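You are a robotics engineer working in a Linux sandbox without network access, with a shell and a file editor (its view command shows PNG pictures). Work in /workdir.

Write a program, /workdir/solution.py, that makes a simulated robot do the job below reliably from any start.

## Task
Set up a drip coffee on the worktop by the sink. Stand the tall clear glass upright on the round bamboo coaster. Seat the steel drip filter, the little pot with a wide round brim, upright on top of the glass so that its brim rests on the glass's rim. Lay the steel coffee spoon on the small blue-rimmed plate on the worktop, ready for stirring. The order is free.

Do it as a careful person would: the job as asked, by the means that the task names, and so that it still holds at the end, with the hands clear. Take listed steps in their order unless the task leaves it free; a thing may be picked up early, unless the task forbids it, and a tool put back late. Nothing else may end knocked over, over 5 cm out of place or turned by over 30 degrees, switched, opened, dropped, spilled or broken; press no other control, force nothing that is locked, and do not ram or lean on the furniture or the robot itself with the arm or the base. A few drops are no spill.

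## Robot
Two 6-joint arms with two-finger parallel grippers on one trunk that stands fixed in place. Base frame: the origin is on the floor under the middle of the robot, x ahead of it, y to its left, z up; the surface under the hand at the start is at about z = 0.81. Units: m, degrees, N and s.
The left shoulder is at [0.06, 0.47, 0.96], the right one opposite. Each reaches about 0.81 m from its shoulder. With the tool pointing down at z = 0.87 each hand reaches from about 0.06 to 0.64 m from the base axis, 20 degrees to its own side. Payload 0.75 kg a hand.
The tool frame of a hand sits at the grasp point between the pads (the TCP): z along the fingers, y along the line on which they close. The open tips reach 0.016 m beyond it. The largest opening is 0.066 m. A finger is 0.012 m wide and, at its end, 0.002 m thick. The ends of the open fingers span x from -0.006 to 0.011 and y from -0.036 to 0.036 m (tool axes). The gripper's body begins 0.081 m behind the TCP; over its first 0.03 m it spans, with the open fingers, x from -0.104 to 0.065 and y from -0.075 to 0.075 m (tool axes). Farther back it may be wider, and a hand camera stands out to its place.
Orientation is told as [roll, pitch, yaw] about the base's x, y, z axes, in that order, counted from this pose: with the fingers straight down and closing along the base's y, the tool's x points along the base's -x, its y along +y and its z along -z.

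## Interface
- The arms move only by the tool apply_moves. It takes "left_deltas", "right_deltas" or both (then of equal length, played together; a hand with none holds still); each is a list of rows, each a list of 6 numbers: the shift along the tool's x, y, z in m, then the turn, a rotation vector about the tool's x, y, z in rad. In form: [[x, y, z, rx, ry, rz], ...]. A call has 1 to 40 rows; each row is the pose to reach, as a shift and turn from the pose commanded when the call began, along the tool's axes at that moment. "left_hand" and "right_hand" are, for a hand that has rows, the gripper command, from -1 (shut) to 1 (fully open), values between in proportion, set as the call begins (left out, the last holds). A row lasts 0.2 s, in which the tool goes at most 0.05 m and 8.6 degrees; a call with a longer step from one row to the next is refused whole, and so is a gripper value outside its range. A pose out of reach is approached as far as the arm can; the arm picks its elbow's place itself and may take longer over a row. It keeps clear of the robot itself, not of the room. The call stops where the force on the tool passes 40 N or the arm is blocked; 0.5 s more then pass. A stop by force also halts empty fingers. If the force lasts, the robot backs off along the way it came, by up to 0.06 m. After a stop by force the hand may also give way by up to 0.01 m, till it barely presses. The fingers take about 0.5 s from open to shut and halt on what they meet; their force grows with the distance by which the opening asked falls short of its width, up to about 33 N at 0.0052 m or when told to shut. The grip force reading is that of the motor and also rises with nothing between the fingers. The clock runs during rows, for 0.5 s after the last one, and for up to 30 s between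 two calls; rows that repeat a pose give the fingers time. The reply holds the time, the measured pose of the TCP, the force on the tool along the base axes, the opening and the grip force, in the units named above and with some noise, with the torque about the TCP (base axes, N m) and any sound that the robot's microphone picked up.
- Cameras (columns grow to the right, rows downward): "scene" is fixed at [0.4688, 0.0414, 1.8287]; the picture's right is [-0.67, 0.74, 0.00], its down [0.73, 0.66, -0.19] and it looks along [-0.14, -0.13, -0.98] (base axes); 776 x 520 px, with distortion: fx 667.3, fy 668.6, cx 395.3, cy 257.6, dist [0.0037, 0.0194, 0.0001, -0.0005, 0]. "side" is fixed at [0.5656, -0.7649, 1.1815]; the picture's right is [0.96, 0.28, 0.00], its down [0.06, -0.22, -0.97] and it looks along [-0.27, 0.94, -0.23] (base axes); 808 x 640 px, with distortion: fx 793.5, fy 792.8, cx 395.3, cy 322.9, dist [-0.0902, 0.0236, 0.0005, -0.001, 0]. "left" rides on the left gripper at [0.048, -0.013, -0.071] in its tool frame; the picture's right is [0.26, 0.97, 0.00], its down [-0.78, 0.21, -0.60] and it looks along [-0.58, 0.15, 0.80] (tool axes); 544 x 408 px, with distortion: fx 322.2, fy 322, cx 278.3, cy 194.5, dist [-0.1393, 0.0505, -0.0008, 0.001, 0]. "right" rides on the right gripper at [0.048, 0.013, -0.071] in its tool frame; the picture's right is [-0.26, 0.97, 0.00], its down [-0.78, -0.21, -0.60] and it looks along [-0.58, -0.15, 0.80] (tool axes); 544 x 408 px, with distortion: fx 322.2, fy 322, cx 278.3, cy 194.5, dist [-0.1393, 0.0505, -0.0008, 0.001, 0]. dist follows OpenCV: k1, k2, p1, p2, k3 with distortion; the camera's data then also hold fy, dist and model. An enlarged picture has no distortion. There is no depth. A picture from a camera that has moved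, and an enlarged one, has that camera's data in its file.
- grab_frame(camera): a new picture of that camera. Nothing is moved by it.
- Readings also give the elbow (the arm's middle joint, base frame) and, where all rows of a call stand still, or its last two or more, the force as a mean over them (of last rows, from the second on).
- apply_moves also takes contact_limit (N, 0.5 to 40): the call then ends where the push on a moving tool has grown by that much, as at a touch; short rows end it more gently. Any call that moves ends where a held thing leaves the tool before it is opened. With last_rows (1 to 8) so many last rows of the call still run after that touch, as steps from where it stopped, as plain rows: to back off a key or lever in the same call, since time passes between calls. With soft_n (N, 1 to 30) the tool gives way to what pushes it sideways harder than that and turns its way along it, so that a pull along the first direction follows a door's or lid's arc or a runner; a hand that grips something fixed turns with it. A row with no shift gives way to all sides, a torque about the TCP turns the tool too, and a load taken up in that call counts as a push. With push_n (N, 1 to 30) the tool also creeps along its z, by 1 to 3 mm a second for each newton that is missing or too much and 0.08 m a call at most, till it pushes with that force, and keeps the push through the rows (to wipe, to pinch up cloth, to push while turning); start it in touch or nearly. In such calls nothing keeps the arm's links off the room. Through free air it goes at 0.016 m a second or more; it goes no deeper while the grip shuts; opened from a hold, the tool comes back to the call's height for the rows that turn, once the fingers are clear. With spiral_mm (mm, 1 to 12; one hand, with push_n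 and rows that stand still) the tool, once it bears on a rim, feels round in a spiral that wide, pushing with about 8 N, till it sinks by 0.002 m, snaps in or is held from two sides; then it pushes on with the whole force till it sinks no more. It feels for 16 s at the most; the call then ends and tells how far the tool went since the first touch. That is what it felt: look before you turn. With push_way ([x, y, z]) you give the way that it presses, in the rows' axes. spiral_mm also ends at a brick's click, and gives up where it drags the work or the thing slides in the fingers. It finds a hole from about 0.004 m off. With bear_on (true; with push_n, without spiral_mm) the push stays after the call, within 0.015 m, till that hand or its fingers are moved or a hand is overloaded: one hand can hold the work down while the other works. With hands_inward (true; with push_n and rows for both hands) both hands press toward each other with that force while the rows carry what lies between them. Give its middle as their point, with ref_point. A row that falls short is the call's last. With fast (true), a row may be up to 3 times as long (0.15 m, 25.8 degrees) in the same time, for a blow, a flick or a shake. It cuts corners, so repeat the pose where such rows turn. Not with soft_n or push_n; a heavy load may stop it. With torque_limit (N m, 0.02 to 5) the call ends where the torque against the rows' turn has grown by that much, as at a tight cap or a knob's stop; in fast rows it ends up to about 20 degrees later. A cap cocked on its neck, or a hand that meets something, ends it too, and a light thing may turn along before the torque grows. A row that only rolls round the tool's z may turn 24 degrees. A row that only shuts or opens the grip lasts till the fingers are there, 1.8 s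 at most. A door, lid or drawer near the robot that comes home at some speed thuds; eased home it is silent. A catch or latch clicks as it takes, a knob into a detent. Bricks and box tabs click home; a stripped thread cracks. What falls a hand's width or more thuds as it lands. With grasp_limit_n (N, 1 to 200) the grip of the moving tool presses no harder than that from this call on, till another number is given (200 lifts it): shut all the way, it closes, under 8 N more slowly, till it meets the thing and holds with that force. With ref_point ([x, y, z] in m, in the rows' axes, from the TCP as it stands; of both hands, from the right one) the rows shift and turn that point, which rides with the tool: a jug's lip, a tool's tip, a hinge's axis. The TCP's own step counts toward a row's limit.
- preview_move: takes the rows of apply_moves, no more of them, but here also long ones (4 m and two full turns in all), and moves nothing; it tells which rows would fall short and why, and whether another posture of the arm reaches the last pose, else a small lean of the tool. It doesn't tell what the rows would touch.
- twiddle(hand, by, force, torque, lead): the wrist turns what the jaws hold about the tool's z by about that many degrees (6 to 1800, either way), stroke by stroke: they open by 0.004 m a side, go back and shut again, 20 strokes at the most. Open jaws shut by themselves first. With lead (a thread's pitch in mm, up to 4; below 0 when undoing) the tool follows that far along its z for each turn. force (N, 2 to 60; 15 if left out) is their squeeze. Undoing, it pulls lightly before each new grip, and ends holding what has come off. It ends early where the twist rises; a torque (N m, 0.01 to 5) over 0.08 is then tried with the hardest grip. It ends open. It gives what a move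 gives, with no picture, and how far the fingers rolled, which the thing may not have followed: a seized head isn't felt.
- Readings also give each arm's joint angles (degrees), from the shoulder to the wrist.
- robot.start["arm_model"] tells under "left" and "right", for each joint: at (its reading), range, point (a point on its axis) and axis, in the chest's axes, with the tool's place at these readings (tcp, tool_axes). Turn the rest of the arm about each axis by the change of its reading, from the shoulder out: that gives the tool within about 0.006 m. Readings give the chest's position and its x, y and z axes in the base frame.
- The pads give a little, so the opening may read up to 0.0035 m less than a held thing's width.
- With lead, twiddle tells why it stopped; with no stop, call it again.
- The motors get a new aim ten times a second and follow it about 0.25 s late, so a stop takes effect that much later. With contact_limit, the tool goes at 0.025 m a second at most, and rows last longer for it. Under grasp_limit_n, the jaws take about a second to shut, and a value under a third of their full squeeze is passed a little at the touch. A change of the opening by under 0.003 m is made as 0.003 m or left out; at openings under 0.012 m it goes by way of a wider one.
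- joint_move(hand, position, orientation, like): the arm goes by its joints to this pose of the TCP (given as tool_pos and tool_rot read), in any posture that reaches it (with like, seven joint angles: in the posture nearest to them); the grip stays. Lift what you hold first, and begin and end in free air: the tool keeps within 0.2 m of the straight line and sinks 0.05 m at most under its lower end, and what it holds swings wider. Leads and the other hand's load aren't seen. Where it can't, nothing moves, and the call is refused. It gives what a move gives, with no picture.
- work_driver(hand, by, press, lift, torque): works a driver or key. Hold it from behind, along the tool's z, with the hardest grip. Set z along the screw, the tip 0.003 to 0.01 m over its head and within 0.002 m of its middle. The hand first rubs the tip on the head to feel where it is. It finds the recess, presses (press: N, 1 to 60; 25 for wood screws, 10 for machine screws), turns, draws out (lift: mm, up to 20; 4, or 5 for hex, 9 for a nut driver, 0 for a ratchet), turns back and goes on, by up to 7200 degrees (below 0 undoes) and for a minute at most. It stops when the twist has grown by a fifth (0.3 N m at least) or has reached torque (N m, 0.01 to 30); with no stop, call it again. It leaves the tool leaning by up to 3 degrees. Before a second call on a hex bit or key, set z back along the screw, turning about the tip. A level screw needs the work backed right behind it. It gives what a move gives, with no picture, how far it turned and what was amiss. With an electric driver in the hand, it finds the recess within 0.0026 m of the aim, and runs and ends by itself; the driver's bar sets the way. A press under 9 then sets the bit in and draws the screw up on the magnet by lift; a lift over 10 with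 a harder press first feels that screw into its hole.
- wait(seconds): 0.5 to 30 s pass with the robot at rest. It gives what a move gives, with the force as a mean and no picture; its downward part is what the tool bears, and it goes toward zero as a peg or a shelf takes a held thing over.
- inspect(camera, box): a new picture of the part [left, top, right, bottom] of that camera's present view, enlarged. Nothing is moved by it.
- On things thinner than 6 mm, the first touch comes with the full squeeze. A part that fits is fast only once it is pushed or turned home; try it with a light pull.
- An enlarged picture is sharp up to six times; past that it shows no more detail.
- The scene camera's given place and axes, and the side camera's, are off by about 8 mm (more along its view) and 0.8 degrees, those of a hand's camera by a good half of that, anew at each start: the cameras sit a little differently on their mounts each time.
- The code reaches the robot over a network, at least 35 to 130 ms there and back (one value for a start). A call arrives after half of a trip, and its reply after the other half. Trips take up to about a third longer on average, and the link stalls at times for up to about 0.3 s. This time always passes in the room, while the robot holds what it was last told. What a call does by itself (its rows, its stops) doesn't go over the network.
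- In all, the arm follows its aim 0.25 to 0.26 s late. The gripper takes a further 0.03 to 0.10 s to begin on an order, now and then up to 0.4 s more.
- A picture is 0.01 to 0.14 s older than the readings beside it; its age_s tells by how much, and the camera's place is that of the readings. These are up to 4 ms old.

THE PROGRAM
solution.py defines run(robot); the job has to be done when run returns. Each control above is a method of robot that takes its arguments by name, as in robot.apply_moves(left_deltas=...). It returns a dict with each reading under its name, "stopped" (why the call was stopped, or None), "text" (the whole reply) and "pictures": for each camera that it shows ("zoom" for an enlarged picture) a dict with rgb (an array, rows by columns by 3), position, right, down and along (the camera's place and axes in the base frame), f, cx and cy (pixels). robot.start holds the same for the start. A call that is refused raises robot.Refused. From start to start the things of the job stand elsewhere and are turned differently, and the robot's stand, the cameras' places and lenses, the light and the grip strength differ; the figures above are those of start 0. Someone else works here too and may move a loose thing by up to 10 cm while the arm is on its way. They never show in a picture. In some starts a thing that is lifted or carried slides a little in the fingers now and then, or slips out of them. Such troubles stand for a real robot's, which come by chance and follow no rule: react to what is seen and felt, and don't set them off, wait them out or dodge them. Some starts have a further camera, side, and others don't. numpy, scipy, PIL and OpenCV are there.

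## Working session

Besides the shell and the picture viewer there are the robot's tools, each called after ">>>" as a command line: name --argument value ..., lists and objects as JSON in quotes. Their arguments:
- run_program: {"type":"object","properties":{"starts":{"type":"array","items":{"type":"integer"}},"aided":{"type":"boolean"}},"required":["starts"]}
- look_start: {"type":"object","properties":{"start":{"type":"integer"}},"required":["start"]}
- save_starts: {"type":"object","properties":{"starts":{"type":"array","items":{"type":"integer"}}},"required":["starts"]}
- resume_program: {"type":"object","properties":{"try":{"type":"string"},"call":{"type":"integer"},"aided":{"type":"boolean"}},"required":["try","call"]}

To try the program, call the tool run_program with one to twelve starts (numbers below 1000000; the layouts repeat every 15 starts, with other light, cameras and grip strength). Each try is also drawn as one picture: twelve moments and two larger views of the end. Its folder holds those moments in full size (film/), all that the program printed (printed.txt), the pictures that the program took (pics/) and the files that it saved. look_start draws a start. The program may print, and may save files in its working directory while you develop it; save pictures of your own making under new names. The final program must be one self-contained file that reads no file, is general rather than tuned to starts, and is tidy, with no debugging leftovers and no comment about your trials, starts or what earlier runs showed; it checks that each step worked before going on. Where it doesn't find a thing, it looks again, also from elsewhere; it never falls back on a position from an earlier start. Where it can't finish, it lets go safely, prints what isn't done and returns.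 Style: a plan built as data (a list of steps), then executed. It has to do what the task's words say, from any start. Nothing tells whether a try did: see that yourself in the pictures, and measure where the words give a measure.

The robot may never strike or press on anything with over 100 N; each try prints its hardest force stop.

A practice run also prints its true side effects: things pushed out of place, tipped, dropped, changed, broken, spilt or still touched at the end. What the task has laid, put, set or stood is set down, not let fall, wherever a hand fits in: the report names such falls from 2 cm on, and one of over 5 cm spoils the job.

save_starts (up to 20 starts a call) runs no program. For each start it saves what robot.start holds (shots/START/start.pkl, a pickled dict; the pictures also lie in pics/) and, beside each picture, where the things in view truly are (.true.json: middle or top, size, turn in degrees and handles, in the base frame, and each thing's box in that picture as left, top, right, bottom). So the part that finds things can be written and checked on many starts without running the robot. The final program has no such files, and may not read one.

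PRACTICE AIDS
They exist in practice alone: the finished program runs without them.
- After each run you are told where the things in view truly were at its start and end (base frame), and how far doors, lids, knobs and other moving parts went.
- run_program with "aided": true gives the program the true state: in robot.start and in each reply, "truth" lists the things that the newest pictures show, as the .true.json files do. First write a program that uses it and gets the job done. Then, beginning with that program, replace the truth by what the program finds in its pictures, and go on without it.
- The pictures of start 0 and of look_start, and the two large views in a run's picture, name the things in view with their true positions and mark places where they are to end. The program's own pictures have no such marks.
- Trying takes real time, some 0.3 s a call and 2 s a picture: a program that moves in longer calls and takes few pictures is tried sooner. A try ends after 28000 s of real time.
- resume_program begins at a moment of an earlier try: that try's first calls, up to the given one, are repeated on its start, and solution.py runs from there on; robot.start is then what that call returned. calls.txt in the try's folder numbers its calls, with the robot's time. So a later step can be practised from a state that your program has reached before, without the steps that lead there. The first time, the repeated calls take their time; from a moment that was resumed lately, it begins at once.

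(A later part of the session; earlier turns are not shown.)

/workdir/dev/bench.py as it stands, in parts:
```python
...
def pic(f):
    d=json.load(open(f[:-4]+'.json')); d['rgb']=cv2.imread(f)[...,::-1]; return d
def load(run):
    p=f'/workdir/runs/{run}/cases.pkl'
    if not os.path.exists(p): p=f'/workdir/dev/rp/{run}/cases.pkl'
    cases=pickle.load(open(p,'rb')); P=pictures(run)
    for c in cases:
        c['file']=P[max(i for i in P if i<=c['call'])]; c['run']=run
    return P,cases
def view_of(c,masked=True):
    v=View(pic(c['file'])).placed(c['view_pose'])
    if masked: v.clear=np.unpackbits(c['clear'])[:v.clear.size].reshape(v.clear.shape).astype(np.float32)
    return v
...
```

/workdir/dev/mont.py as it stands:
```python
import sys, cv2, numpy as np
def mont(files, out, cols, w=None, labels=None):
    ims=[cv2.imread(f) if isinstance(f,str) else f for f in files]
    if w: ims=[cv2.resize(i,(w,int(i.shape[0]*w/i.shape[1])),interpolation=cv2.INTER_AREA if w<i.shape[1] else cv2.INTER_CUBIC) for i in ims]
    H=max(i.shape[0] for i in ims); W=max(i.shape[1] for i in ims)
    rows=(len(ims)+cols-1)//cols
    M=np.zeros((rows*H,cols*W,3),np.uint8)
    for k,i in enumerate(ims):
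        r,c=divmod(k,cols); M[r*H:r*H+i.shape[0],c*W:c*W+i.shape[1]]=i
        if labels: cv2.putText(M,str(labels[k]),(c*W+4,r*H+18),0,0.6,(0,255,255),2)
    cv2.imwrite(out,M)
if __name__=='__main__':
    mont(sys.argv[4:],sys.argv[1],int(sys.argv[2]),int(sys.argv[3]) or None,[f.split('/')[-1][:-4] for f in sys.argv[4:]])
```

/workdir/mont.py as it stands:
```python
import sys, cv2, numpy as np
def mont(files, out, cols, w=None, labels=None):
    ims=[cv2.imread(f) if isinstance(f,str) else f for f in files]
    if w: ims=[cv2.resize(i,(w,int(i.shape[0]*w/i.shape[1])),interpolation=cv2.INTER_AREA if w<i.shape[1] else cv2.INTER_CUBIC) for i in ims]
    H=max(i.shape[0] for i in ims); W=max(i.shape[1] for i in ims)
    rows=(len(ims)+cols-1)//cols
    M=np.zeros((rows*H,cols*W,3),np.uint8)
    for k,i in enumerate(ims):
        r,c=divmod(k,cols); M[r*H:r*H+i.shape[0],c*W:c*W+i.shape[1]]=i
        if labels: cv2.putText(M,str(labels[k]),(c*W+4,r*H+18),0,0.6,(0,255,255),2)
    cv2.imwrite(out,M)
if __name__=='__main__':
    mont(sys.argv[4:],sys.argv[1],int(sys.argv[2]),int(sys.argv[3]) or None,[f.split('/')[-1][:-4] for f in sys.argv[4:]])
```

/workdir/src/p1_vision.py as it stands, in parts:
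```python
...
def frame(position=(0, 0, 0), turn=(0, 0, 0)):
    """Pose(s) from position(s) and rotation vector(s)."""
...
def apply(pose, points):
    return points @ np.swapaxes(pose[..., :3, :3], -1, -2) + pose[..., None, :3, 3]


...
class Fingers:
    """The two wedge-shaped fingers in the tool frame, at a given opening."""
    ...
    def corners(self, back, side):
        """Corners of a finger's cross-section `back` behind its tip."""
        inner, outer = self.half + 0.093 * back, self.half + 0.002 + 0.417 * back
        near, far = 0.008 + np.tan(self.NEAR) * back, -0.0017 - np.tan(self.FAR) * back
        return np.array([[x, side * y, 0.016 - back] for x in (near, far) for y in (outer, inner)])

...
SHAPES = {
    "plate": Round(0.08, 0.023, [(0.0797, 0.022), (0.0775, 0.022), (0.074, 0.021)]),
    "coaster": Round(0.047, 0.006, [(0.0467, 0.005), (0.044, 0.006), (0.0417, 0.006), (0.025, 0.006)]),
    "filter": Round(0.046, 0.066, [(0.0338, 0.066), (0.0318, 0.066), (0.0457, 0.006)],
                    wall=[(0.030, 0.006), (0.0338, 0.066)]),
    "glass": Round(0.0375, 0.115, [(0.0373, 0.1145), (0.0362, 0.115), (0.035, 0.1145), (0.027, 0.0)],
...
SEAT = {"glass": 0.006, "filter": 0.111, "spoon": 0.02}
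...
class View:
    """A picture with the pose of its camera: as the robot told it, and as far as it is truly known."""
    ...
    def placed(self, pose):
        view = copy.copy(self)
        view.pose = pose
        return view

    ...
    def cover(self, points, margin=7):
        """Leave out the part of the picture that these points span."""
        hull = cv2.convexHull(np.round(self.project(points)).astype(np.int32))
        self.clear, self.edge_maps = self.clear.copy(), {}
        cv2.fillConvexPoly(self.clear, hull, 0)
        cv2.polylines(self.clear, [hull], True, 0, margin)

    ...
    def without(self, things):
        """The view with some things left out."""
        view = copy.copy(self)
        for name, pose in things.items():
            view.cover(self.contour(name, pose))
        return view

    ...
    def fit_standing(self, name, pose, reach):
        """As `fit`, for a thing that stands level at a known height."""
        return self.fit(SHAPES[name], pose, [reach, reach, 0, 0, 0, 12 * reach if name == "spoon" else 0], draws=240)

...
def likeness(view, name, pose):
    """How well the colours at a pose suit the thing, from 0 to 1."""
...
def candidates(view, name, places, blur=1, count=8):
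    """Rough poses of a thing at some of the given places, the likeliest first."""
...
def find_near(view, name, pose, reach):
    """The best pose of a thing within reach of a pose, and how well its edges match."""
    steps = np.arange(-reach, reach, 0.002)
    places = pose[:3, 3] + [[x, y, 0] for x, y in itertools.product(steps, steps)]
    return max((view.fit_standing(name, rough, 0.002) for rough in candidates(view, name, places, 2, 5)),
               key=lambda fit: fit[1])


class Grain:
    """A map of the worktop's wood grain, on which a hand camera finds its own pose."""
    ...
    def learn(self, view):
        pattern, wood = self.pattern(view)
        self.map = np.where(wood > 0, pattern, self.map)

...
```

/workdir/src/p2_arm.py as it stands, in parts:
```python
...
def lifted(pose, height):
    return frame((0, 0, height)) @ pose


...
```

View /workdir/v/m.png

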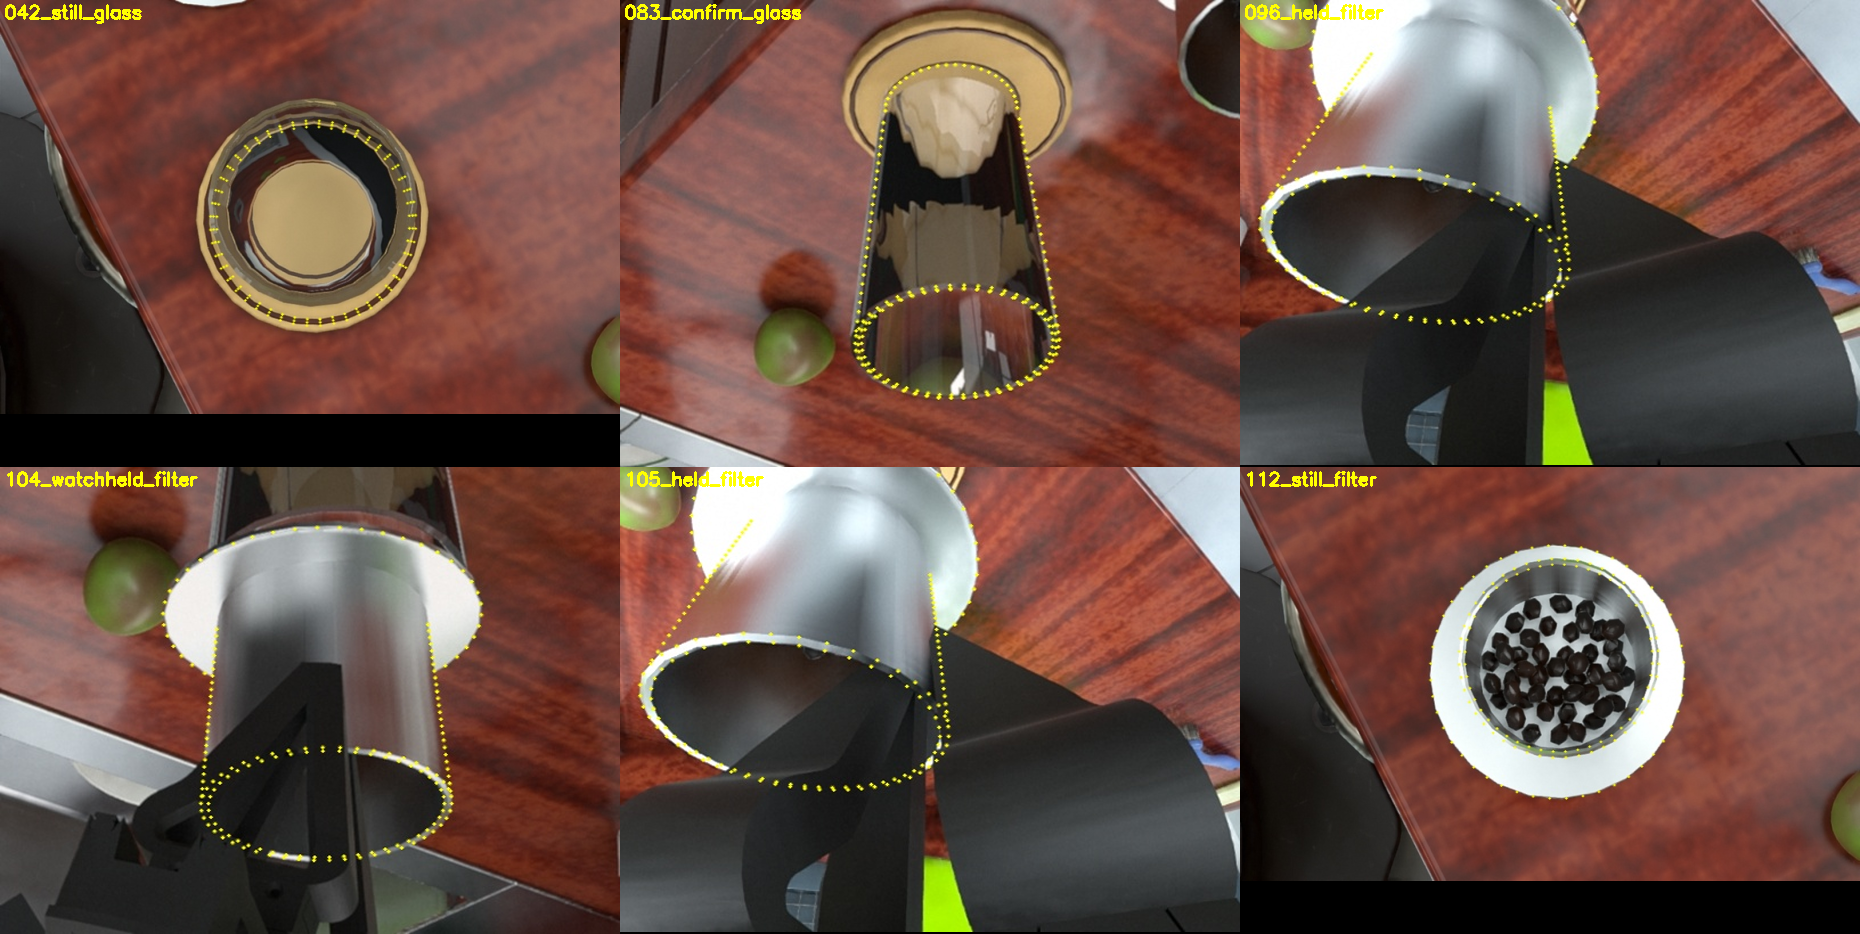

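```bash
cd /workdir && cat > dev/b_fuse.py <<'E'
from bench import *
runs=[r for r in sorted(os.listdir('/workdir/runs')) if r[:3] in sys.argv[1].split(',')]
def e(c):
    if c['truth'] is None: return None
    p=c['pose']; n=c['name']
    return (p[:3,3]+p[:3,2]*SHAPES[n].height/2-c['truth']['centre'])*1000
ONTO={'glass':'coaster','spoon':'plate','filter':'glass'}
rows={n:[] for n in ONTO}
for r in runs:
    try: cases=pickle.load(open(f'/workdir/runs/{r}/cases.pkl','rb'))
    except Exception as x: print(r,x); continue
    for i,c in enumerate(cases):
        if c['what']=='watch held' and cases[i+1]['what']=='held' and e(c) is not None and e(cases[i+1]) is not None:
            n=c['name']; conf=[k for k in cases[:i] if k['what']=='confirm' and k['name']==ONTO[n]][-3:]
            if any(k['truth'] is None for k in conf): continue
            t=conf[0]; scene=(c['things'][ONTO[n]][:3,3]+[0,0,SHAPES[ONTO[n]].height/2]-t['truth']['centre'])*1000
            u=c['pose'][:3,3]+[0,0,SHAPES[n].height/2]-c['view_pose'][:3,3]; d=np.linalg.norm(u); u/=d
            rows[n].append((r,scene,e(t),e(conf[2]),e(c),e(cases[i+1]),u,d,c['value']))
for n in rows:
    print(n)
    res={}
    for r,scene,w0,w2,wh,hh,u,d,v in rows[n]:
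        W=wh-w0; W2=wh-w2; H=hh-scene; H2=hh-w0
        if n=='filter' or '-v' in sys.argv: print(f'{r:12s} scene-watch',scene-w0,'w2-w0',w2-w0,'| watcher rel',W,'along %.1f'%(W@u),'across',W-(W@u)*u,'| holder rel',H,'vs watcher target',H2,'d %.2f v %.2f'%(d,v))
        def fuse(W,H,k): x=H-W; return W+k*(x@u)*u
        for key,val in {'watcher':W,'watcher2':W2,'holder':H,'holder/w':H2,'half':(W+H)/2,'fuse.3':fuse(W,H,.3),'fuse.5':fuse(W,H,.5),'fuse1':fuse(W,H,1),'fuse.5/w':fuse(W,H2,.5),'fuse1/w':fuse(W,H2,1),'fuse.5 2':fuse(W2,H,.5)}.items(): res.setdefault(key,[]).append(val)
    for k,v in res.items():
        v=np.array(v); g=np.hypot(v[:,0],v[:,1]); print(f'  {k:10s} n={len(v)} xy rms {np.sqrt((g**2).mean()):.1f} max {g.max():.1f}  z mean {v[:,2].mean():.1f} sd {v[:,2].std():.1f} range {v[:,2].min():.1f} {v[:,2].max():.1f}')
E
cd dev && python b_fuse.py 009,010,011
```

```text
009_start1 [Errno 2] No such file or directory: '/workdir/runs/009_start1/cases.pkl'
009_start13 [Errno 2] No such file or directory: '/workdir/runs/009_start13/cases.pkl'
glass
  watcher    n=28 xy rms 5.0 max 7.8  z mean 2.1 sd 1.8 range -2.8 4.5
  watcher2   n=28 xy rms 4.3 max 9.8  z mean 2.1 sd 1.8 range -2.8 4.5
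  holder     n=28 xy rms 3.7 max 7.8  z mean -0.0 sd 2.1 range -7.8 4.0
  holder/w   n=28 xy rms 3.7 max 6.8  z mean -0.0 sd 2.1 range -7.8 4.0
  half       n=28 xy rms 3.2 max 6.3  z mean 1.0 sd 1.4 range -2.4 3.3
  fuse.3     n=28 xy rms 3.7 max 6.5  z mean 1.3 sd 1.5 range -2.8 3.3
  fuse.5     n=28 xy rms 2.9 max 5.8  z mean 0.7 sd 1.4 range -2.7 2.9
  fuse1      n=28 xy rms 1.9 max 5.1  z mean -0.7 sd 1.3 range -4.4 2.6
  fuse.5/w   n=28 xy rms 3.3 max 6.0  z mean 1.1 sd 1.4 range -2.3 3.3
  fuse1/w    n=28 xy rms 2.1 max 4.4  z mean -0.0 sd 1.4 range -3.7 3.6
  fuse.5 2   n=28 xy rms 2.6 max 8.1  z mean 1.1 sd 1.1 range -1.7 3.0
spoon
  watcher    n=28 xy rms 4.2 max 9.7  z mean -2.0 sd 1.5 range -5.4 1.2
  watcher2   n=28 xy rms 5.3 max 10.4  z mean -2.0 sd 1.5 range -5.4 1.2
  holder     n=28 xy rms 6.7 max 31.8  z mean -2.9 sd 2.1 range -12.1 -0.6
  holder/w   n=28 xy rms 7.2 max 30.3  z mean -2.9 sd 2.1 range -12.1 -0.6
  half       n=28 xy rms 4.4 max 16.4  z mean -2.5 sd 1.3 range -6.1 -0.0
  fuse.3     n=28 xy rms 3.9 max 8.4  z mean -1.6 sd 1.5 range -4.6 3.0
  fuse.5     n=28 xy rms 3.8 max 8.3  z mean -1.4 sd 1.7 range -4.0 5.0
  fuse1      n=28 xy rms 4.2 max 15.6  z mean -0.8 sd 2.4 range -4.1 10.2
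  fuse.5/w   n=28 xy rms 4.2 max 9.3  z mean -1.8 sd 1.8 range -4.5 4.7
  fuse1/w    n=28 xy rms 4.8 max 14.5  z mean -1.6 sd 2.5 range -4.2 9.5
  fuse.5 2   n=28 xy rms 4.2 max 7.6  z mean -1.1 sd 1.7 range -4.0 5.9
filter
010_start12  scene-watch [ 2.1 -1.1  0. ] w2-w0 [-1.9 -2.   0. ] | watcher rel [-0.5 -7.2 -4.5] along -4.0 across [-0.6 -3.7 -6.4] | holder rel [-1.7 -2.4 -0.2] vs watcher target [ 0.4 -3.5 -0.2] d 0.41 v 0.53
010_start12  scene-watch [ 2.1 -1.1  0. ] w2-w0 [-1.9 -2.   0. ] | watcher rel [-0.9 -7.4 -4.4] along -4.2 across [-0.9 -3.8 -6.5] | holder rel [-1.7 -2.8 -0.9] vs watcher target [ 0.4 -3.9 -0.9] d 0.42 v 0.54
010_start14  scene-watch [ 1.1 -1.1  0. ] w2-w0 [-0.5 -1.2  0. ] | watcher rel [ 2.  -2.6 -0.6] along -2.2 across [ 1.6 -0.7 -1.7] | holder rel [ 1.4  0.4 -0.2] vs watcher target [ 2.5 -0.7 -0.2] d 0.41 v 0.52
010_start14  scene-watch [ 1.1 -1.1  0. ] w2-w0 [-0.5 -1.2  0. ] | watcher rel [ 2.7 -3.1 -0.7] along -2.8 across [ 2.3 -0.8 -2.1] | holder rel [ 2.7  1.3 -1.1] vs watcher target [ 3.8  0.2 -1.1] d 0.41 v 0.51
010_start2   scene-watch [ 1.5 -2.6  0. ] w2-w0 [-1.4 -4.6  0. ] | watcher rel [-0.1 -3.8 -2. ] along -2.3 across [-0.1 -1.7 -3.1] | holder rel [ 0.5  0.2 -0.6] vs watcher target [ 2.  -2.4 -0.6] d 0.40 v 0.53
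010_start2   scene-watch [ 1.5 -2.6  0. ] w2-w0 [-1.4 -4.6  0. ] | watcher rel [-0.1 -5.2 -1.4] along -3.8 across [-0.1 -1.9 -3.3] | holder rel [ 0.5  0.2 -0.6] vs watcher target [ 2.  -2.4 -0.6] d 0.40 v 0.59
010_start3   scene-watch [-0.8 -0.1  0. ] w2-w0 [-0.5  2.7  0. ] | watcher rel [ 0.7  3.7 -0.1] along -1.5 across [ 1.7  2.9 -0.8] | holder rel [0.7 0.8 0.5] vs watcher target [-0.1  0.7  0.5] d 0.50 v 0.45
010_start3   scene-watch [-0.8 -0.1  0. ] w2-w0 [-0.5  2.7  0. ] | watcher rel [0.3 3.7 0.2] along -1.9 across [ 1.6  2.6 -0.8] | holder rel [-0.1  0.9  1.2] vs watcher target [-0.8  0.8  1.2] d 0.51 v 0.44
010_start5   scene-watch [-1.7  1.2  0. ] w2-w0 [-0.2  4.   0. ] | watcher rel [-1.1  7.6 -2.1] along -4.6 across [ 1.5  4.5 -4.3] | holder rel [-0.9  1.5  0.4] vs watcher target [-2.6  2.8  0.4] d 0.50 v 0.44
010_start5   scene-watch [-1.7  1.2  0. ] w2-w0 [-0.2  4.   0. ] | watcher rel [-1.3  6.8 -1.2] along -4.6 across [ 1.3  3.7 -3.5] | holder rel [-1.2  1.  -0. ] vs watcher target [-2.9  2.3 -0. ] d 0.50 v 0.44
011_start0   scene-watch [-2.1  3.   0. ] w2-w0 [-0.3  0.1  0. ] | watcher rel [-0.4  2.2  0.5] along -1.9 across [ 0.7  0.9 -0.5] | holder rel [-0.1  0.   0.6] vs watcher target [-2.2  3.   0.6] d 0.55 v 0.43
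011_start0   scene-watch [-2.1  3.   0. ] w2-w0 [-0.3  0.1  0. ] | watcher rel [0.2 2.  1.1] along -1.8 across [1.2 0.8 0.2] | holder rel [ 0.5 -0.6 -0.2] vs watcher target [-1.6  2.4 -0.2] d 0.56 v 0.43
011_start10  scene-watch [-5.1 -7.6  0. ] w2-w0 [-1.  -0.3  0. ] | watcher rel [-3.1  2.4  1.8] along -4.2 across [-0.7 -0.4 -0.3] | holder rel [1.8 9.  1. ] vs watcher target [-3.3  1.4  1. ] d 0.50 v 0.46
011_start10  scene-watch [-5.1 -7.6  0. ] w2-w0 [-1.  -0.3  0. ] | watcher rel [-3.3  3.1  2.3] along -5.1 across [-0.4 -0.2 -0.3] | holder rel [1.7 9.6 1.2] vs watcher target [-3.4  2.   1.2] d 0.50 v 0.46
011_start11  scene-watch [-2.6 -0.   0. ] w2-w0 [-1.8  0.9  0. ] | watcher rel [-3.5  1.   1.2] along -3.5 across [-1.1 -0.9 -0.5] | holder rel [-1.3  0.7  0.5] vs watcher target [-3.9  0.6  0.5] d 0.45 v 0.49
011_start11  scene-watch [-2.6 -0.   0. ] w2-w0 [-1.8  0.9  0. ] | watcher rel [-3.2  1.5  1. ] along -3.5 across [-0.9 -0.4 -0.7] | holder rel [-1.2  1.5  0.6] vs watcher target [-3.8  1.4  0.6] d 0.45 v 0.49
011_start22  scene-watch [-1.7 -0.1  0. ] w2-w0 [-1.4  1.3  0. ] | watcher rel [-2.7 -0.4  0.1] along -1.3 across [-2.  -1.3 -0.5] | holder rel [-0.9 -0.5 -0.8] vs watcher target [-2.6 -0.6 -0.8] d 0.50 v 0.45
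011_start22  scene-watch [-1.7 -0.1  0. ] w2-w0 [-1.4  1.3  0. ] | watcher rel [-2.7 -0.2 -0.1] along -1.3 across [-2.  -1.1 -0.7] | holder rel [-1.  -0.1 -0.5] vs watcher target [-2.7 -0.2 -0.5] d 0.50 v 0.44
011_start4   scene-watch [-4.9  2.8  0. ] w2-w0 [-1.1  1.6  0. ] | watcher rel [ 1.2 -0.1 -0.2] along 1.0 across [0.5 0.4 0.2] | holder rel [ 4.2  3.1 -5.1] vs watcher target [-0.7  5.9 -5.1] d 0.46 v 0.39
011_start4   scene-watch [-4.9  2.8  0. ] w2-w0 [-1.1  1.6  0. ] | watcher rel [1.2 0.6 0.1] along 0.4 across [0.9 0.8 0.3] | holder rel [ 5.2  2.6 -6.3] vs watcher target [ 0.3  5.4 -6.3] d 0.46 v 0.39
011_start6   scene-watch [ 1.2 -3.8  0. ] w2-w0 [ 0.  -1.4  0. ] | watcher rel [-0.4 -4.1  1.7] along -4.3 across [-1.1 -0.4 -0.4] | holder rel [-0.8  0.4  0.9] vs watcher target [ 0.4 -3.4  0.9] d 0.41 v 0.59
011_start6   scene-watch [ 1.2 -3.8  0. ] w2-w0 [ 0.  -1.4  0. ] | watcher rel [-0.7 -3.8  1.8] along -4.0 across [-1.4 -0.4 -0.2] | holder rel [-1.4  0.2  1.6] vs watcher target [-0.2 -3.6  1.6] d 0.42 v 0.58
011_start8   scene-watch [-1.4  1.5  0. ] w2-w0 [-0.9  1.8  0. ] | watcher rel [ 1.   1.2 -0.2] along -0.1 across [ 1.   1.1 -0.3] | holder rel [ 1.7 -1.4 -0.3] vs watcher target [ 0.4  0.1 -0.3] d 0.55 v 0.47
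011_start8   scene-watch [-1.4  1.5  0. ] w2-w0 [-0.9  1.8  0. ] | watcher rel [ 0.8  1.8 -0.3] along -0.5 across [ 1.1  1.4 -0.6] | holder rel [ 1.5 -0.8 -0.4] vs watcher target [ 0.1  0.6 -0.4] d 0.55 v 0.46
011_start9   scene-watch [ 4.4 -2.3  0. ] w2-w0 [ 0.8 -0.6  0. ] | watcher rel [ 3.8 -3.9  1.6] along -5.1 across [ 2.2  0.3 -0.9] | holder rel [-1.3 -0.4 -0.7] vs watcher target [ 3.  -2.7 -0.7] d 0.41 v 0.60
011_start9   scene-watch [ 4.4 -2.3  0. ] w2-w0 [ 0.8 -0.6  0. ] | watcher rel [ 3.7 -3.1  1.7] along -4.5 across [ 2.4  0.6 -0.5] | holder rel [-1.2  0.3 -1.1] vs watcher target [ 3.1 -2.  -1.1] d 0.41 v 0.60
  watcher    n=26 xy rms 4.3 max 7.6  z mean -0.1 sd 1.7 range -4.5 2.3
  watcher2   n=26 xy rms 3.0 max 5.5  z mean -0.1 sd 1.7 range -4.5 2.3
  holder     n=26 xy rms 3.4 max 9.8  z mean -0.4 sd 1.7 range -6.3 1.6
  holder/w   n=26 xy rms 3.5 max 5.9  z mean -0.4 sd 1.7 range -6.3 1.6
  half       n=26 xy rms 3.2 max 6.4  z mean -0.3 sd 1.3 range -3.1 1.7
  fuse.3     n=26 xy rms 3.9 max 7.0  z mean -0.5 sd 1.7 range -4.8 2.4
  fuse.5     n=26 xy rms 3.6 max 6.6  z mean -0.7 sd 1.8 range -5.0 2.5
  fuse1      n=26 xy rms 3.3 max 5.7  z mean -1.3 sd 1.9 range -5.6 2.7
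  fuse.5/w   n=26 xy rms 4.0 max 7.2  z mean -0.3 sd 1.8 range -4.7 2.0
  fuse1/w    n=26 xy rms 3.7 max 6.8  z mean -0.4 sd 1.9 range -5.1 1.7
  fuse.5 2   n=26 xy rms 2.8 max 5.3  z mean -0.3 sd 1.6 range -4.5 2.6
```

```bash
cd /workdir/dev && python b_fuse.py 011 -v | cut -c1-215 | grep -v "^011" ; python b_fuse.py 010,011 -v | awk '/^spoon/,/^filter/' | grep "^01" | sed 's/.*\(01[01]_start[0-9]*\).*watcher rel\(.*\)along.*holder rel\(.*\)vs.*/\1 \2 \3/' | awk 'NR%2==0'; grep -h "" /workdir/runs/01[01]*/printed.txt | grep " held " | grep -v watch | awk -F'-true' '{print $2}' | head -0
```

```text
glass
  watcher    n=16 xy rms 4.7 max 6.9  z mean 3.1 sd 0.9 range 1.1 4.5
  watcher2   n=16 xy rms 4.4 max 6.6  z mean 3.1 sd 0.9 range 1.1 4.5
  holder     n=16 xy rms 3.3 max 6.1  z mean -0.4 sd 2.3 range -7.8 3.5
  holder/w   n=16 xy rms 3.7 max 6.8  z mean -0.4 sd 2.3 range -7.8 3.5
  half       n=16 xy rms 3.1 max 5.2  z mean 1.3 sd 1.3 range -2.4 3.3
  fuse.3     n=16 xy rms 3.3 max 5.1  z mean 2.2 sd 0.7 range 0.7 3.3
  fuse.5     n=16 xy rms 2.4 max 3.9  z mean 1.6 sd 0.7 range 0.4 2.9
  fuse1      n=16 xy rms 1.2 max 2.2  z mean 0.2 sd 0.8 range -1.1 2.6
  fuse.5/w   n=16 xy rms 2.9 max 4.6  z mean 2.0 sd 0.7 range 0.7 3.3
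  fuse1/w    n=16 xy rms 1.7 max 3.7  z mean 0.8 sd 0.9 range -0.8 3.6
  fuse.5 2   n=16 xy rms 2.2 max 3.7  z mean 1.7 sd 0.6 range 0.5 3.0
spoon
  watcher    n=16 xy rms 4.1 max 6.5  z mean -1.6 sd 1.6 range -5.4 1.2
  watcher2   n=16 xy rms 4.2 max 6.6  z mean -1.6 sd 1.6 range -5.4 1.2
  holder     n=16 xy rms 3.1 max 6.1  z mean -2.5 sd 1.3 range -5.8 -0.6
  holder/w   n=16 xy rms 3.9 max 6.3  z mean -2.5 sd 1.3 range -5.8 -0.6
  half       n=16 xy rms 3.1 max 4.7  z mean -2.0 sd 1.2 range -4.3 -0.0
  fuse.3     n=16 xy rms 3.7 max 5.7  z mean -1.4 sd 1.4 range -4.6 0.8
  fuse.5     n=16 xy rms 3.4 max 5.2  z mean -1.3 sd 1.3 range -4.0 0.8
  fuse1      n=16 xy rms 3.0 max 5.1  z mean -0.9 sd 1.4 range -4.1 0.9
  fuse.5/w   n=16 xy rms 3.7 max 5.6  z mean -1.5 sd 1.3 range -4.5 0.8
  fuse1/w    n=16 xy rms 3.5 max 5.9  z mean -1.4 sd 1.4 range -4.2 0.7
  fuse.5 2   n=16 xy rms 3.5 max 5.4  z mean -1.2 sd 1.3 range -4.0 0.8
filter
  watcher    n=16 xy rms 3.4 max 5.4  z mean 0.9 sd 0.9 range -0.3 2.3
  watcher2   n=16 xy rms 2.7 max 4.5  z mean 0.9 sd 0.9 range -0.3 2.3
  holder     n=16 xy rms 4.1 max 9.8  z mean -0.6 sd 2.1 range -6.3 1.6
  holder/w   n=16 xy rms 3.7 max 5.9  z mean -0.6 sd 2.1 range -6.3 1.6
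  half       n=16 xy rms 3.0 max 6.4  z mean 0.1 sd 1.3 range -3.1 1.7
  fuse.3     n=16 xy rms 3.0 max 4.8  z mean 0.5 sd 0.9 range -0.7 2.4
  fuse.5     n=16 xy rms 2.8 max 4.9  z mean 0.3 sd 1.0 range -1.0 2.5
  fuse1      n=16 xy rms 2.9 max 5.2  z mean -0.3 sd 1.2 range -2.2 2.7
  fuse.5/w   n=16 xy rms 3.1 max 4.5  z mean 0.8 sd 0.7 range -0.4 2.0
  fuse1/w    n=16 xy rms 2.9 max 3.7  z mean 0.7 sd 0.7 range -0.6 1.7
  fuse.5 2   n=16 xy rms 2.6 max 4.6  z mean 0.6 sd 0.9 range -0.6 2.6
010_start12  [ 2.   1.8 -2.9]   [ 0.7  0.8 -2.3] 
010_start14  [ 7.7  6.  -4.3]   [ 4.7 -0.1 -4.2] 
010_start2  [ 3.   2.  -2.9]   [ 4.  -0.1 -4.1] 
010_start3  [ 5.6  3.  -3.6]   [ 3.  -0.7 -2.9] 
010_start5  [ 1.8 -2.3 -0.2]   [-17.5 -26.6 -12.1] 
010_start7  [-0.2  0.2 -2.4]   [ 2.6 -1.8 -2.2] 
011_start0  [ 1.2  2.6 -0.9]   [ 1.3 -1.2 -2.6] 
011_start10  [ 2.1  2.6 -1.6]   [ 2.2  0.4 -3.3] 
011_start11  [-1.3 -1.5 -0.8]   [ 2.5  0.6 -3.5] 
011_start22  [ 4.   2.7 -1.8]   [ 4.5 -4.2 -2.1] 
011_start4  [ 2.6  4.7 -2.2]   [ 2.4  1.1 -0.6] 
011_start6  [ 0.6  0.7 -3.3]   [ 0.7  2.9 -1.3] 
011_start8  [ 4.5  0.7 -5.4]   [ 2.2 -2.1 -3.1] 
011_start9  [ 1.9  2.2 -0.4]   [ 1.2  0.3 -1.6] 
```

```bash
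cd /workdir && cat > dev/b_rest.py <<'E'
from bench import *
runs=[r for r in sorted(os.listdir('/workdir/runs')) if r[:3] in sys.argv[1].split(',')]
ONTO={'glass':'coaster','spoon':'plate','filter':'glass'}
for r in runs:
    P,cases=load(r)
    seen=set()
    for c in cases:
        if c['what']=='still' and c['name'] not in seen:
            n=c['name']; seen.add(n); v=view_of(c)
            goal=frame(c['things'][ONTO[n]][:3,3]+[0,0,SEAT[n]])
            steps=np.arange(-SHAPES[ONTO[n]].radius/2,SHAPES[ONTO[n]].radius/2,0.002)
            places=goal[:3,3]+[[x,y,0] for x,y in itertools.product(steps,steps)]
            if n=='glass':
                fits=sorted((v.fit_standing(n,rough,0.002) for rough in candidates(v,n,places,2,5)),key=lambda f:-f[1])
                print(r,n,' | '.join(f"{(p[:2,3]-c['truth']['centre'][:2])*1000} s {s:.2f} l {likeness(v,n,p):.2f}" for p,s in fits[:3]))
                g=c['pose']; 
                p,s=find_near(v,'filter',lifted(g,SEAT['filter']),0.019); print('      neg filter on glass %.2f l %.2f'%(s,likeness(v,'filter',p)))
            else: print('      pos',n,'%.2f l %.2f'%(c['value'],likeness(v,n,c['pose'])))
E
cd dev && python b_rest.py 010,011
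```

```text
010_start12 glass [-22.6  13.9] s 0.46 l 0.47 | [-10.8   5.3] s 0.31 l 0.94 | [-11.1   5.1] s 0.31 l 0.94
      neg filter on glass 0.41 l 0.25
      pos spoon 0.69 l 0.00
      pos filter 0.78 l 1.00
010_start14 glass [ 9.4 16.2] s 0.54 l 0.94 | [20.1 17.6] s 0.20 l 1.00 | [29.4  2.3] s 0.18 l 1.00
      neg filter on glass 0.35 l 0.12
      pos filter 0.74 l 1.00
010_start2 glass [4.  7.3] s 0.53 l 0.94 | [ 11.  -10.1] s 0.38 l 0.50 | [14.9 -9.3] s 0.35 l 0.50
      neg filter on glass 0.45 l 0.21
      pos spoon 0.55 l 0.10
      pos filter 0.67 l 1.00
010_start3 glass [-5.3  3.9] s 0.43 l 0.72 | [ 6.6 -2.1] s 0.25 l 1.00 | [ 5.3 -1. ] s 0.25 l 1.00
      neg filter on glass 0.33 l 0.00
      pos spoon 0.69 l 0.10
      pos filter 0.79 l 1.00
      pos spoon 0.54 l 0.13
010_start5 glass [-5.  -8.2] s 0.49 l 1.00 | [-10.2 -23.6] s 0.26 l 1.00 | [  0.  -18.2] s 0.21 l 1.00
      neg filter on glass 0.34 l 0.17
010_start7 glass [10.7 -7.4] s 0.47 l 1.00 | [22.2 -5. ] s 0.22 l 1.00 | [15.7  2.9] s 0.21 l 1.00
      neg filter on glass 0.35 l 0.42
      pos spoon 0.68 l 0.00
011_start0 glass [ -7.3 -13.1] s 0.50 l 0.94 | [ -7. -16.] s 0.37 l 0.94 | [12.4  5.6] s 0.35 l 0.34
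      neg filter on glass 0.36 l 0.33
      pos spoon 0.63 l 0.00
      pos filter 0.62 l 1.00
011_start10 glass [-4.2 -0.6] s 0.47 l 0.88 | [ 1.1 -0.6] s 0.42 l 1.00 | [-2.6  8.4] s 0.32 l 0.81
      neg filter on glass 0.35 l 0.12
      pos spoon 0.59 l 0.10
      pos filter 0.76 l 1.00
011_start11 glass [ 3.4 -9.8] s 0.46 l 1.00 | [ -2.6 -35.2] s 0.29 l 0.50 | [ 10.3 -28.4] s 0.21 l 0.72
      neg filter on glass 0.35 l 0.08
      pos spoon 0.60 l 0.10
      pos filter 0.70 l 1.00
011_start22 glass [ 0.6 10.5] s 0.48 l 1.00 | [14.2 40.4] s 0.36 l 0.22 | [ 9.4 18.7] s 0.26 l 1.00
      neg filter on glass 0.35 l 0.21
      pos spoon 0.64 l 0.10
      pos filter 0.57 l 1.00
011_start4 glass [23.2 17.4] s 0.45 l 1.00 | [24.6 16.7] s 0.37 l 1.00 | [24.3  6.1] s 0.24 l 1.00
      neg filter on glass 0.33 l 0.25
      pos spoon 0.49 l 0.10
      pos filter 0.66 l 1.00
011_start6 glass [-1.1  1.8] s 0.47 l 1.00 | [-0.3  1.5] s 0.46 l 1.00 | [ 0.6 -8.7] s 0.24 l 1.00
      neg filter on glass 0.33 l 0.04
      pos spoon 0.47 l 0.13
      pos filter 0.70 l 1.00
011_start8 glass [-15.4  -7.6] s 0.48 l 1.00 | [-15.3  -7.4] s 0.47 l 1.00 | [-8.7 -6.1] s 0.24 l 1.00
      neg filter on glass 0.10 l 0.46
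      pos spoon 0.73 l 0.10
      pos filter 0.72 l 1.00
011_start9 glass [-9.7  3.4] s 0.48 l 0.97 | [0.9 4.3] s 0.24 l 1.00 | [ 4.7 -9.9] s 0.24 l 0.94
      neg filter on glass 0.29 l 0.12
      pos spoon 0.63 l 0.00
      pos filter 0.76 l 1.00
```

```bash
cd /workdir && sed -n '1,200p' runs/010_start5/printed.txt | grep -n "spoon" | cut -c1-250 | sed -n '8,24p'; cat > dev/b_loc.py <<'E'
from bench import *
import sol
runs=[r for r in sorted(os.listdir('/workdir/runs')) if r[:3] in sys.argv[1].split(',')]
import re
for r in runs:
    last={}
    out=[]
    for l in open(f'/workdir/runs/{r}/printed.txt'):
        m=re.match(r'\[ *(\d+).*?\] (pick sees|held) +(\w+) +\[(.*?)\].*sh \[(.*?)\] tw \[(.*?)\]',l)
        if m:
            n=m[3]; p,sh,tw=(np.array(m[i].split(),float) for i in (4,5,6))
            if n in last:
                d=np.linalg.norm(sh-last[n][1]); 
                if d>4 : out.append(f"{m[1]}:{n} dsh {d:.0f} dtw {np.linalg.norm(tw-last[n][2]):.1f} moved {np.linalg.norm(p-last[n][0]):.0f}")
                if d==0: out.append(f"{m[1]}:{n} none")
            last[n]=(p,sh,tw)
    print(r,'; '.join(out))
E
cd dev; python b_loc.py 010,011
```

```text
66:[ 85 167.4s] pick sees   spoon   [467.3 242.6 815. ] lean [ 0. -0.] v=0.7654 | -true [-5.7 -9.4 -0. ] tilt 0 | sh [ -2.4 -17.1   4.1] tw [ 0.6 -2.9 -1.6]
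67:[ 87 169.4s] pick sees   spoon   [468.  243.4 815. ] lean [ 0. -0.] v=0.7393 | -true [-5.  -8.6 -0. ] tilt 0 | sh [ -2.6 -17.9   3.8] tw [ 0.6 -2.7 -1.7]
68:[ 90 173.2s] at grasp    spoon   [469.7 240.7 817.6] lean [-0.2  0.4] v=0.004 | -true [ -3.3 -11.3   2.6] tilt 0
69:[ 91 175.0s] shut        spoon   [470.2 240.3 817.4] lean [-0.2  0.4] v=0.0054 | -true [-4.8 -8.7  2.4] tilt 1
70:[ 93 176.4s] held        spoon   [471.2 246.5 829.2] lean [-0.2 -0.1] v=[ 0.6186  0.0054 -0.0028 -0.     -0.0523  0.7261] | -true [-1.8 -6.5 -0.8] tilt 1 | sh [ -2.3 -17.8   3.5] tw [ 0.7 -2.6 -1.8]
72:[ 94 176.4s] route       spoon   [505.  205.6 833. ] lean [0. 0.] v=[0.018 0.018 0.018 0.018 0.018 0.018 0.018 0.041 0.041 0.041 0.041] | -true [ 32.  -47.4   3. ] tilt 1
73:[ 96 180.8s] held        spoon   [503.4 203.4 832.5] lean [0.3 0.2] v=[ 0.6134  0.0054 -0.0006 -0.     -0.3431 -0.299 ] | -true [-0.6 -7.6 -1.5] tilt 1 | sh [ -5.2 -18.5   2.4] tw [ 0.4 -1.9 -1.8]
74:[ 98 187.5s] held        spoon   [596.3  49.3 851.9] lean [ 2.4 -2.6] v=[ 0.5098  0.0053 -0.0018  0.      2.9563 -0.2954] | -true [  0.3 -11.7  -2.1] tilt 3 | sh [ -8.5 -16.8   0.2] tw [ 1.  -1.3 -0.6]
76:[102 190.9s] watch held  spoon   [592.9  45.4 845.5] lean [ 1.  -0.4] v=0.4307 | -true [ -2.1 -12.6  -2.5] tilt 0
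77:[103 190.9s] held        spoon   [592.2  44.1 845.8] lean [ 0.7 -0.8] v=[ 0.5544  0.005  -0.0011 -0.      1.1021  0.0892] | -true [ -2.8 -13.9  -2.2] tilt 0 | sh [-11.6 -19.6   0.2] tw [ 1.3 -1.4  0.1]
78:[108 195.9s] watch held  spoon   [595.6  44.2 846.3] lean [ 0.8 -0. ] v=0.4601 | -true [ -4.4 -13.8   0.3] tilt 0
79:[109 195.9s] held        spoon   [577.4  21.1 835.4] lean [-7.5 -1.8] v=[ 0.56    0.005   0.0002  0.     -0.0692  0.1109] | -true [-22.6 -36.9 -11.6] tilt 0 | sh [-35.7 -45.2 -11.2] tw [ 2.5 -9.2  7.2]
80:[111 200.8s] down        spoon   [590.3  34.  833.5] lean [ 0.  -0.1] v=0.001 | -true [-22.7 -40.   -9.5] tilt 8
81:[117 217.2s] still       spoon   [597.8  66.9 835. ] lean [0. 0.] v=0.5365 | -true [ -5.2 -11.1   5. ] tilt 6
114:[168 321.3s] still       spoon   [600.7  64.4 835. ] lean [0. 0.] v=0.4544 | -true [ -2.3 -15.6   5. ] tilt 6
131:[192 371.6s] still       spoon   [600.7  64.4 835. ] lean [0. 0.] v=0.4479 | -true [ -2.3 -15.6   5. ] tilt 6
148:[216 422.0s] still       spoon   [597.8  68.5 835. ] lean [-0. -0.] v=0.5422 | -true [ -5.2 -11.5   5. ] tilt 6
010_start12 139:filter none
010_start14 129:filter dsh 5 dtw 2.5 moved 156
010_start2 27:glass dsh 5 dtw 1.5 moved 152
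010_start3 64:spoon dsh 9 dtw 2.4 moved 187
010_start5 98:spoon dsh 4 dtw 1.5 moved 181; 103:spoon dsh 4 dtw 0.8 moved 9; 109:spoon dsh 37 dtw 10.6 moved 29
010_start7 116:spoon dsh 5 dtw 0.5 moved 170; 211:filter dsh 4 dtw 1.5 moved 4
011_start0 
011_start10 96:filter dsh 4 dtw 0.4 moved 160
011_start11 103:filter none
011_start22 64:spoon dsh 4 dtw 0.6 moved 98; 66:spoon dsh 7 dtw 0.2 moved 174
011_start4 30:glass dsh 7 dtw 1.7 moved 94; 37:glass dsh 11 dtw 3.3 moved 23; 40:glass dsh 6 dtw 1.3 moved 5
011_start6 59:spoon none
011_start8 112:filter dsh 6 dtw 0.5 moved 194
011_start9 
```

```bash
cd /workdir && cat > dev/b_loc2.py <<'E'
from bench import *
runs=[r for r in sorted(os.listdir('/workdir/runs')) if r[:3] in sys.argv[1].split(',')]
out={}
for r in runs:
    P,cases=load(r)
    st=[c for c in cases if c['what']=='still'][0]
    dz=st['view_pose'][2,3]-View(pic(st['file'])).told[2,3]
    g=Grain(); scenes=[i for i in P if P[i].endswith('scene.png')]; done=set(); rows=[]
    for c in cases:
        if c['what'] not in('pick sees','held'): continue
        for i in scenes:
            if i<c['call'] and i not in done:
                v=View(pic(P[i])); v=v.placed(lifted(v.pose,dz))
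                g.learn(v if not done else v.without(c['things'])); done.add(i)
        v=view_of(c)
        if c['what']=='held' and c['name']!='spoon':
            mount=np.linalg.inv(c['tool'])@v.pose
            for side in (-1,1):
                v.cover(apply(c['tool'],np.vstack([Fingers(c['opening']).corners(b,side) for b in np.linspace(0,0.07,8)])))
        rows.append((c,v.told,copy.deepcopy(g.map) if not rows or not np.array_equal(rows[-1][2],g.map) else rows[-1][2],np.packbits(v.clear>0.5)))
    out[r]=rows
    print(r,len(rows),flush=True)
pickle.dump(out,open('/workdir/dev/loc.pkl','wb'))
E
cd dev && time python b_loc2.py 010,011; ls -la loc.pkl; cd ..; python dev/mont.py v/m.png 4 460 runs/010_start5/dbg/103_held_spoon.jpg runs/010_start5/dbg/109_held_spoon.jpg runs/011_start4/dbg/037_held_glass.jpg runs/011_start4/dbg/109_held_filter.jpg
```

```text
010_start12 30
010_start14 43
010_start2 22
010_start3 22
010_start5 48
010_start7 42
011_start0 22
011_start10 21
011_start11 21
011_start22 24
011_start4 23
011_start6 22
011_start8 24
011_start9 23
-rw-r--r-- 1 agent agent 163171710 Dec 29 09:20 loc.pkl
real	0m23.203s
user	0m20.266s
sys	0m2.965s
```

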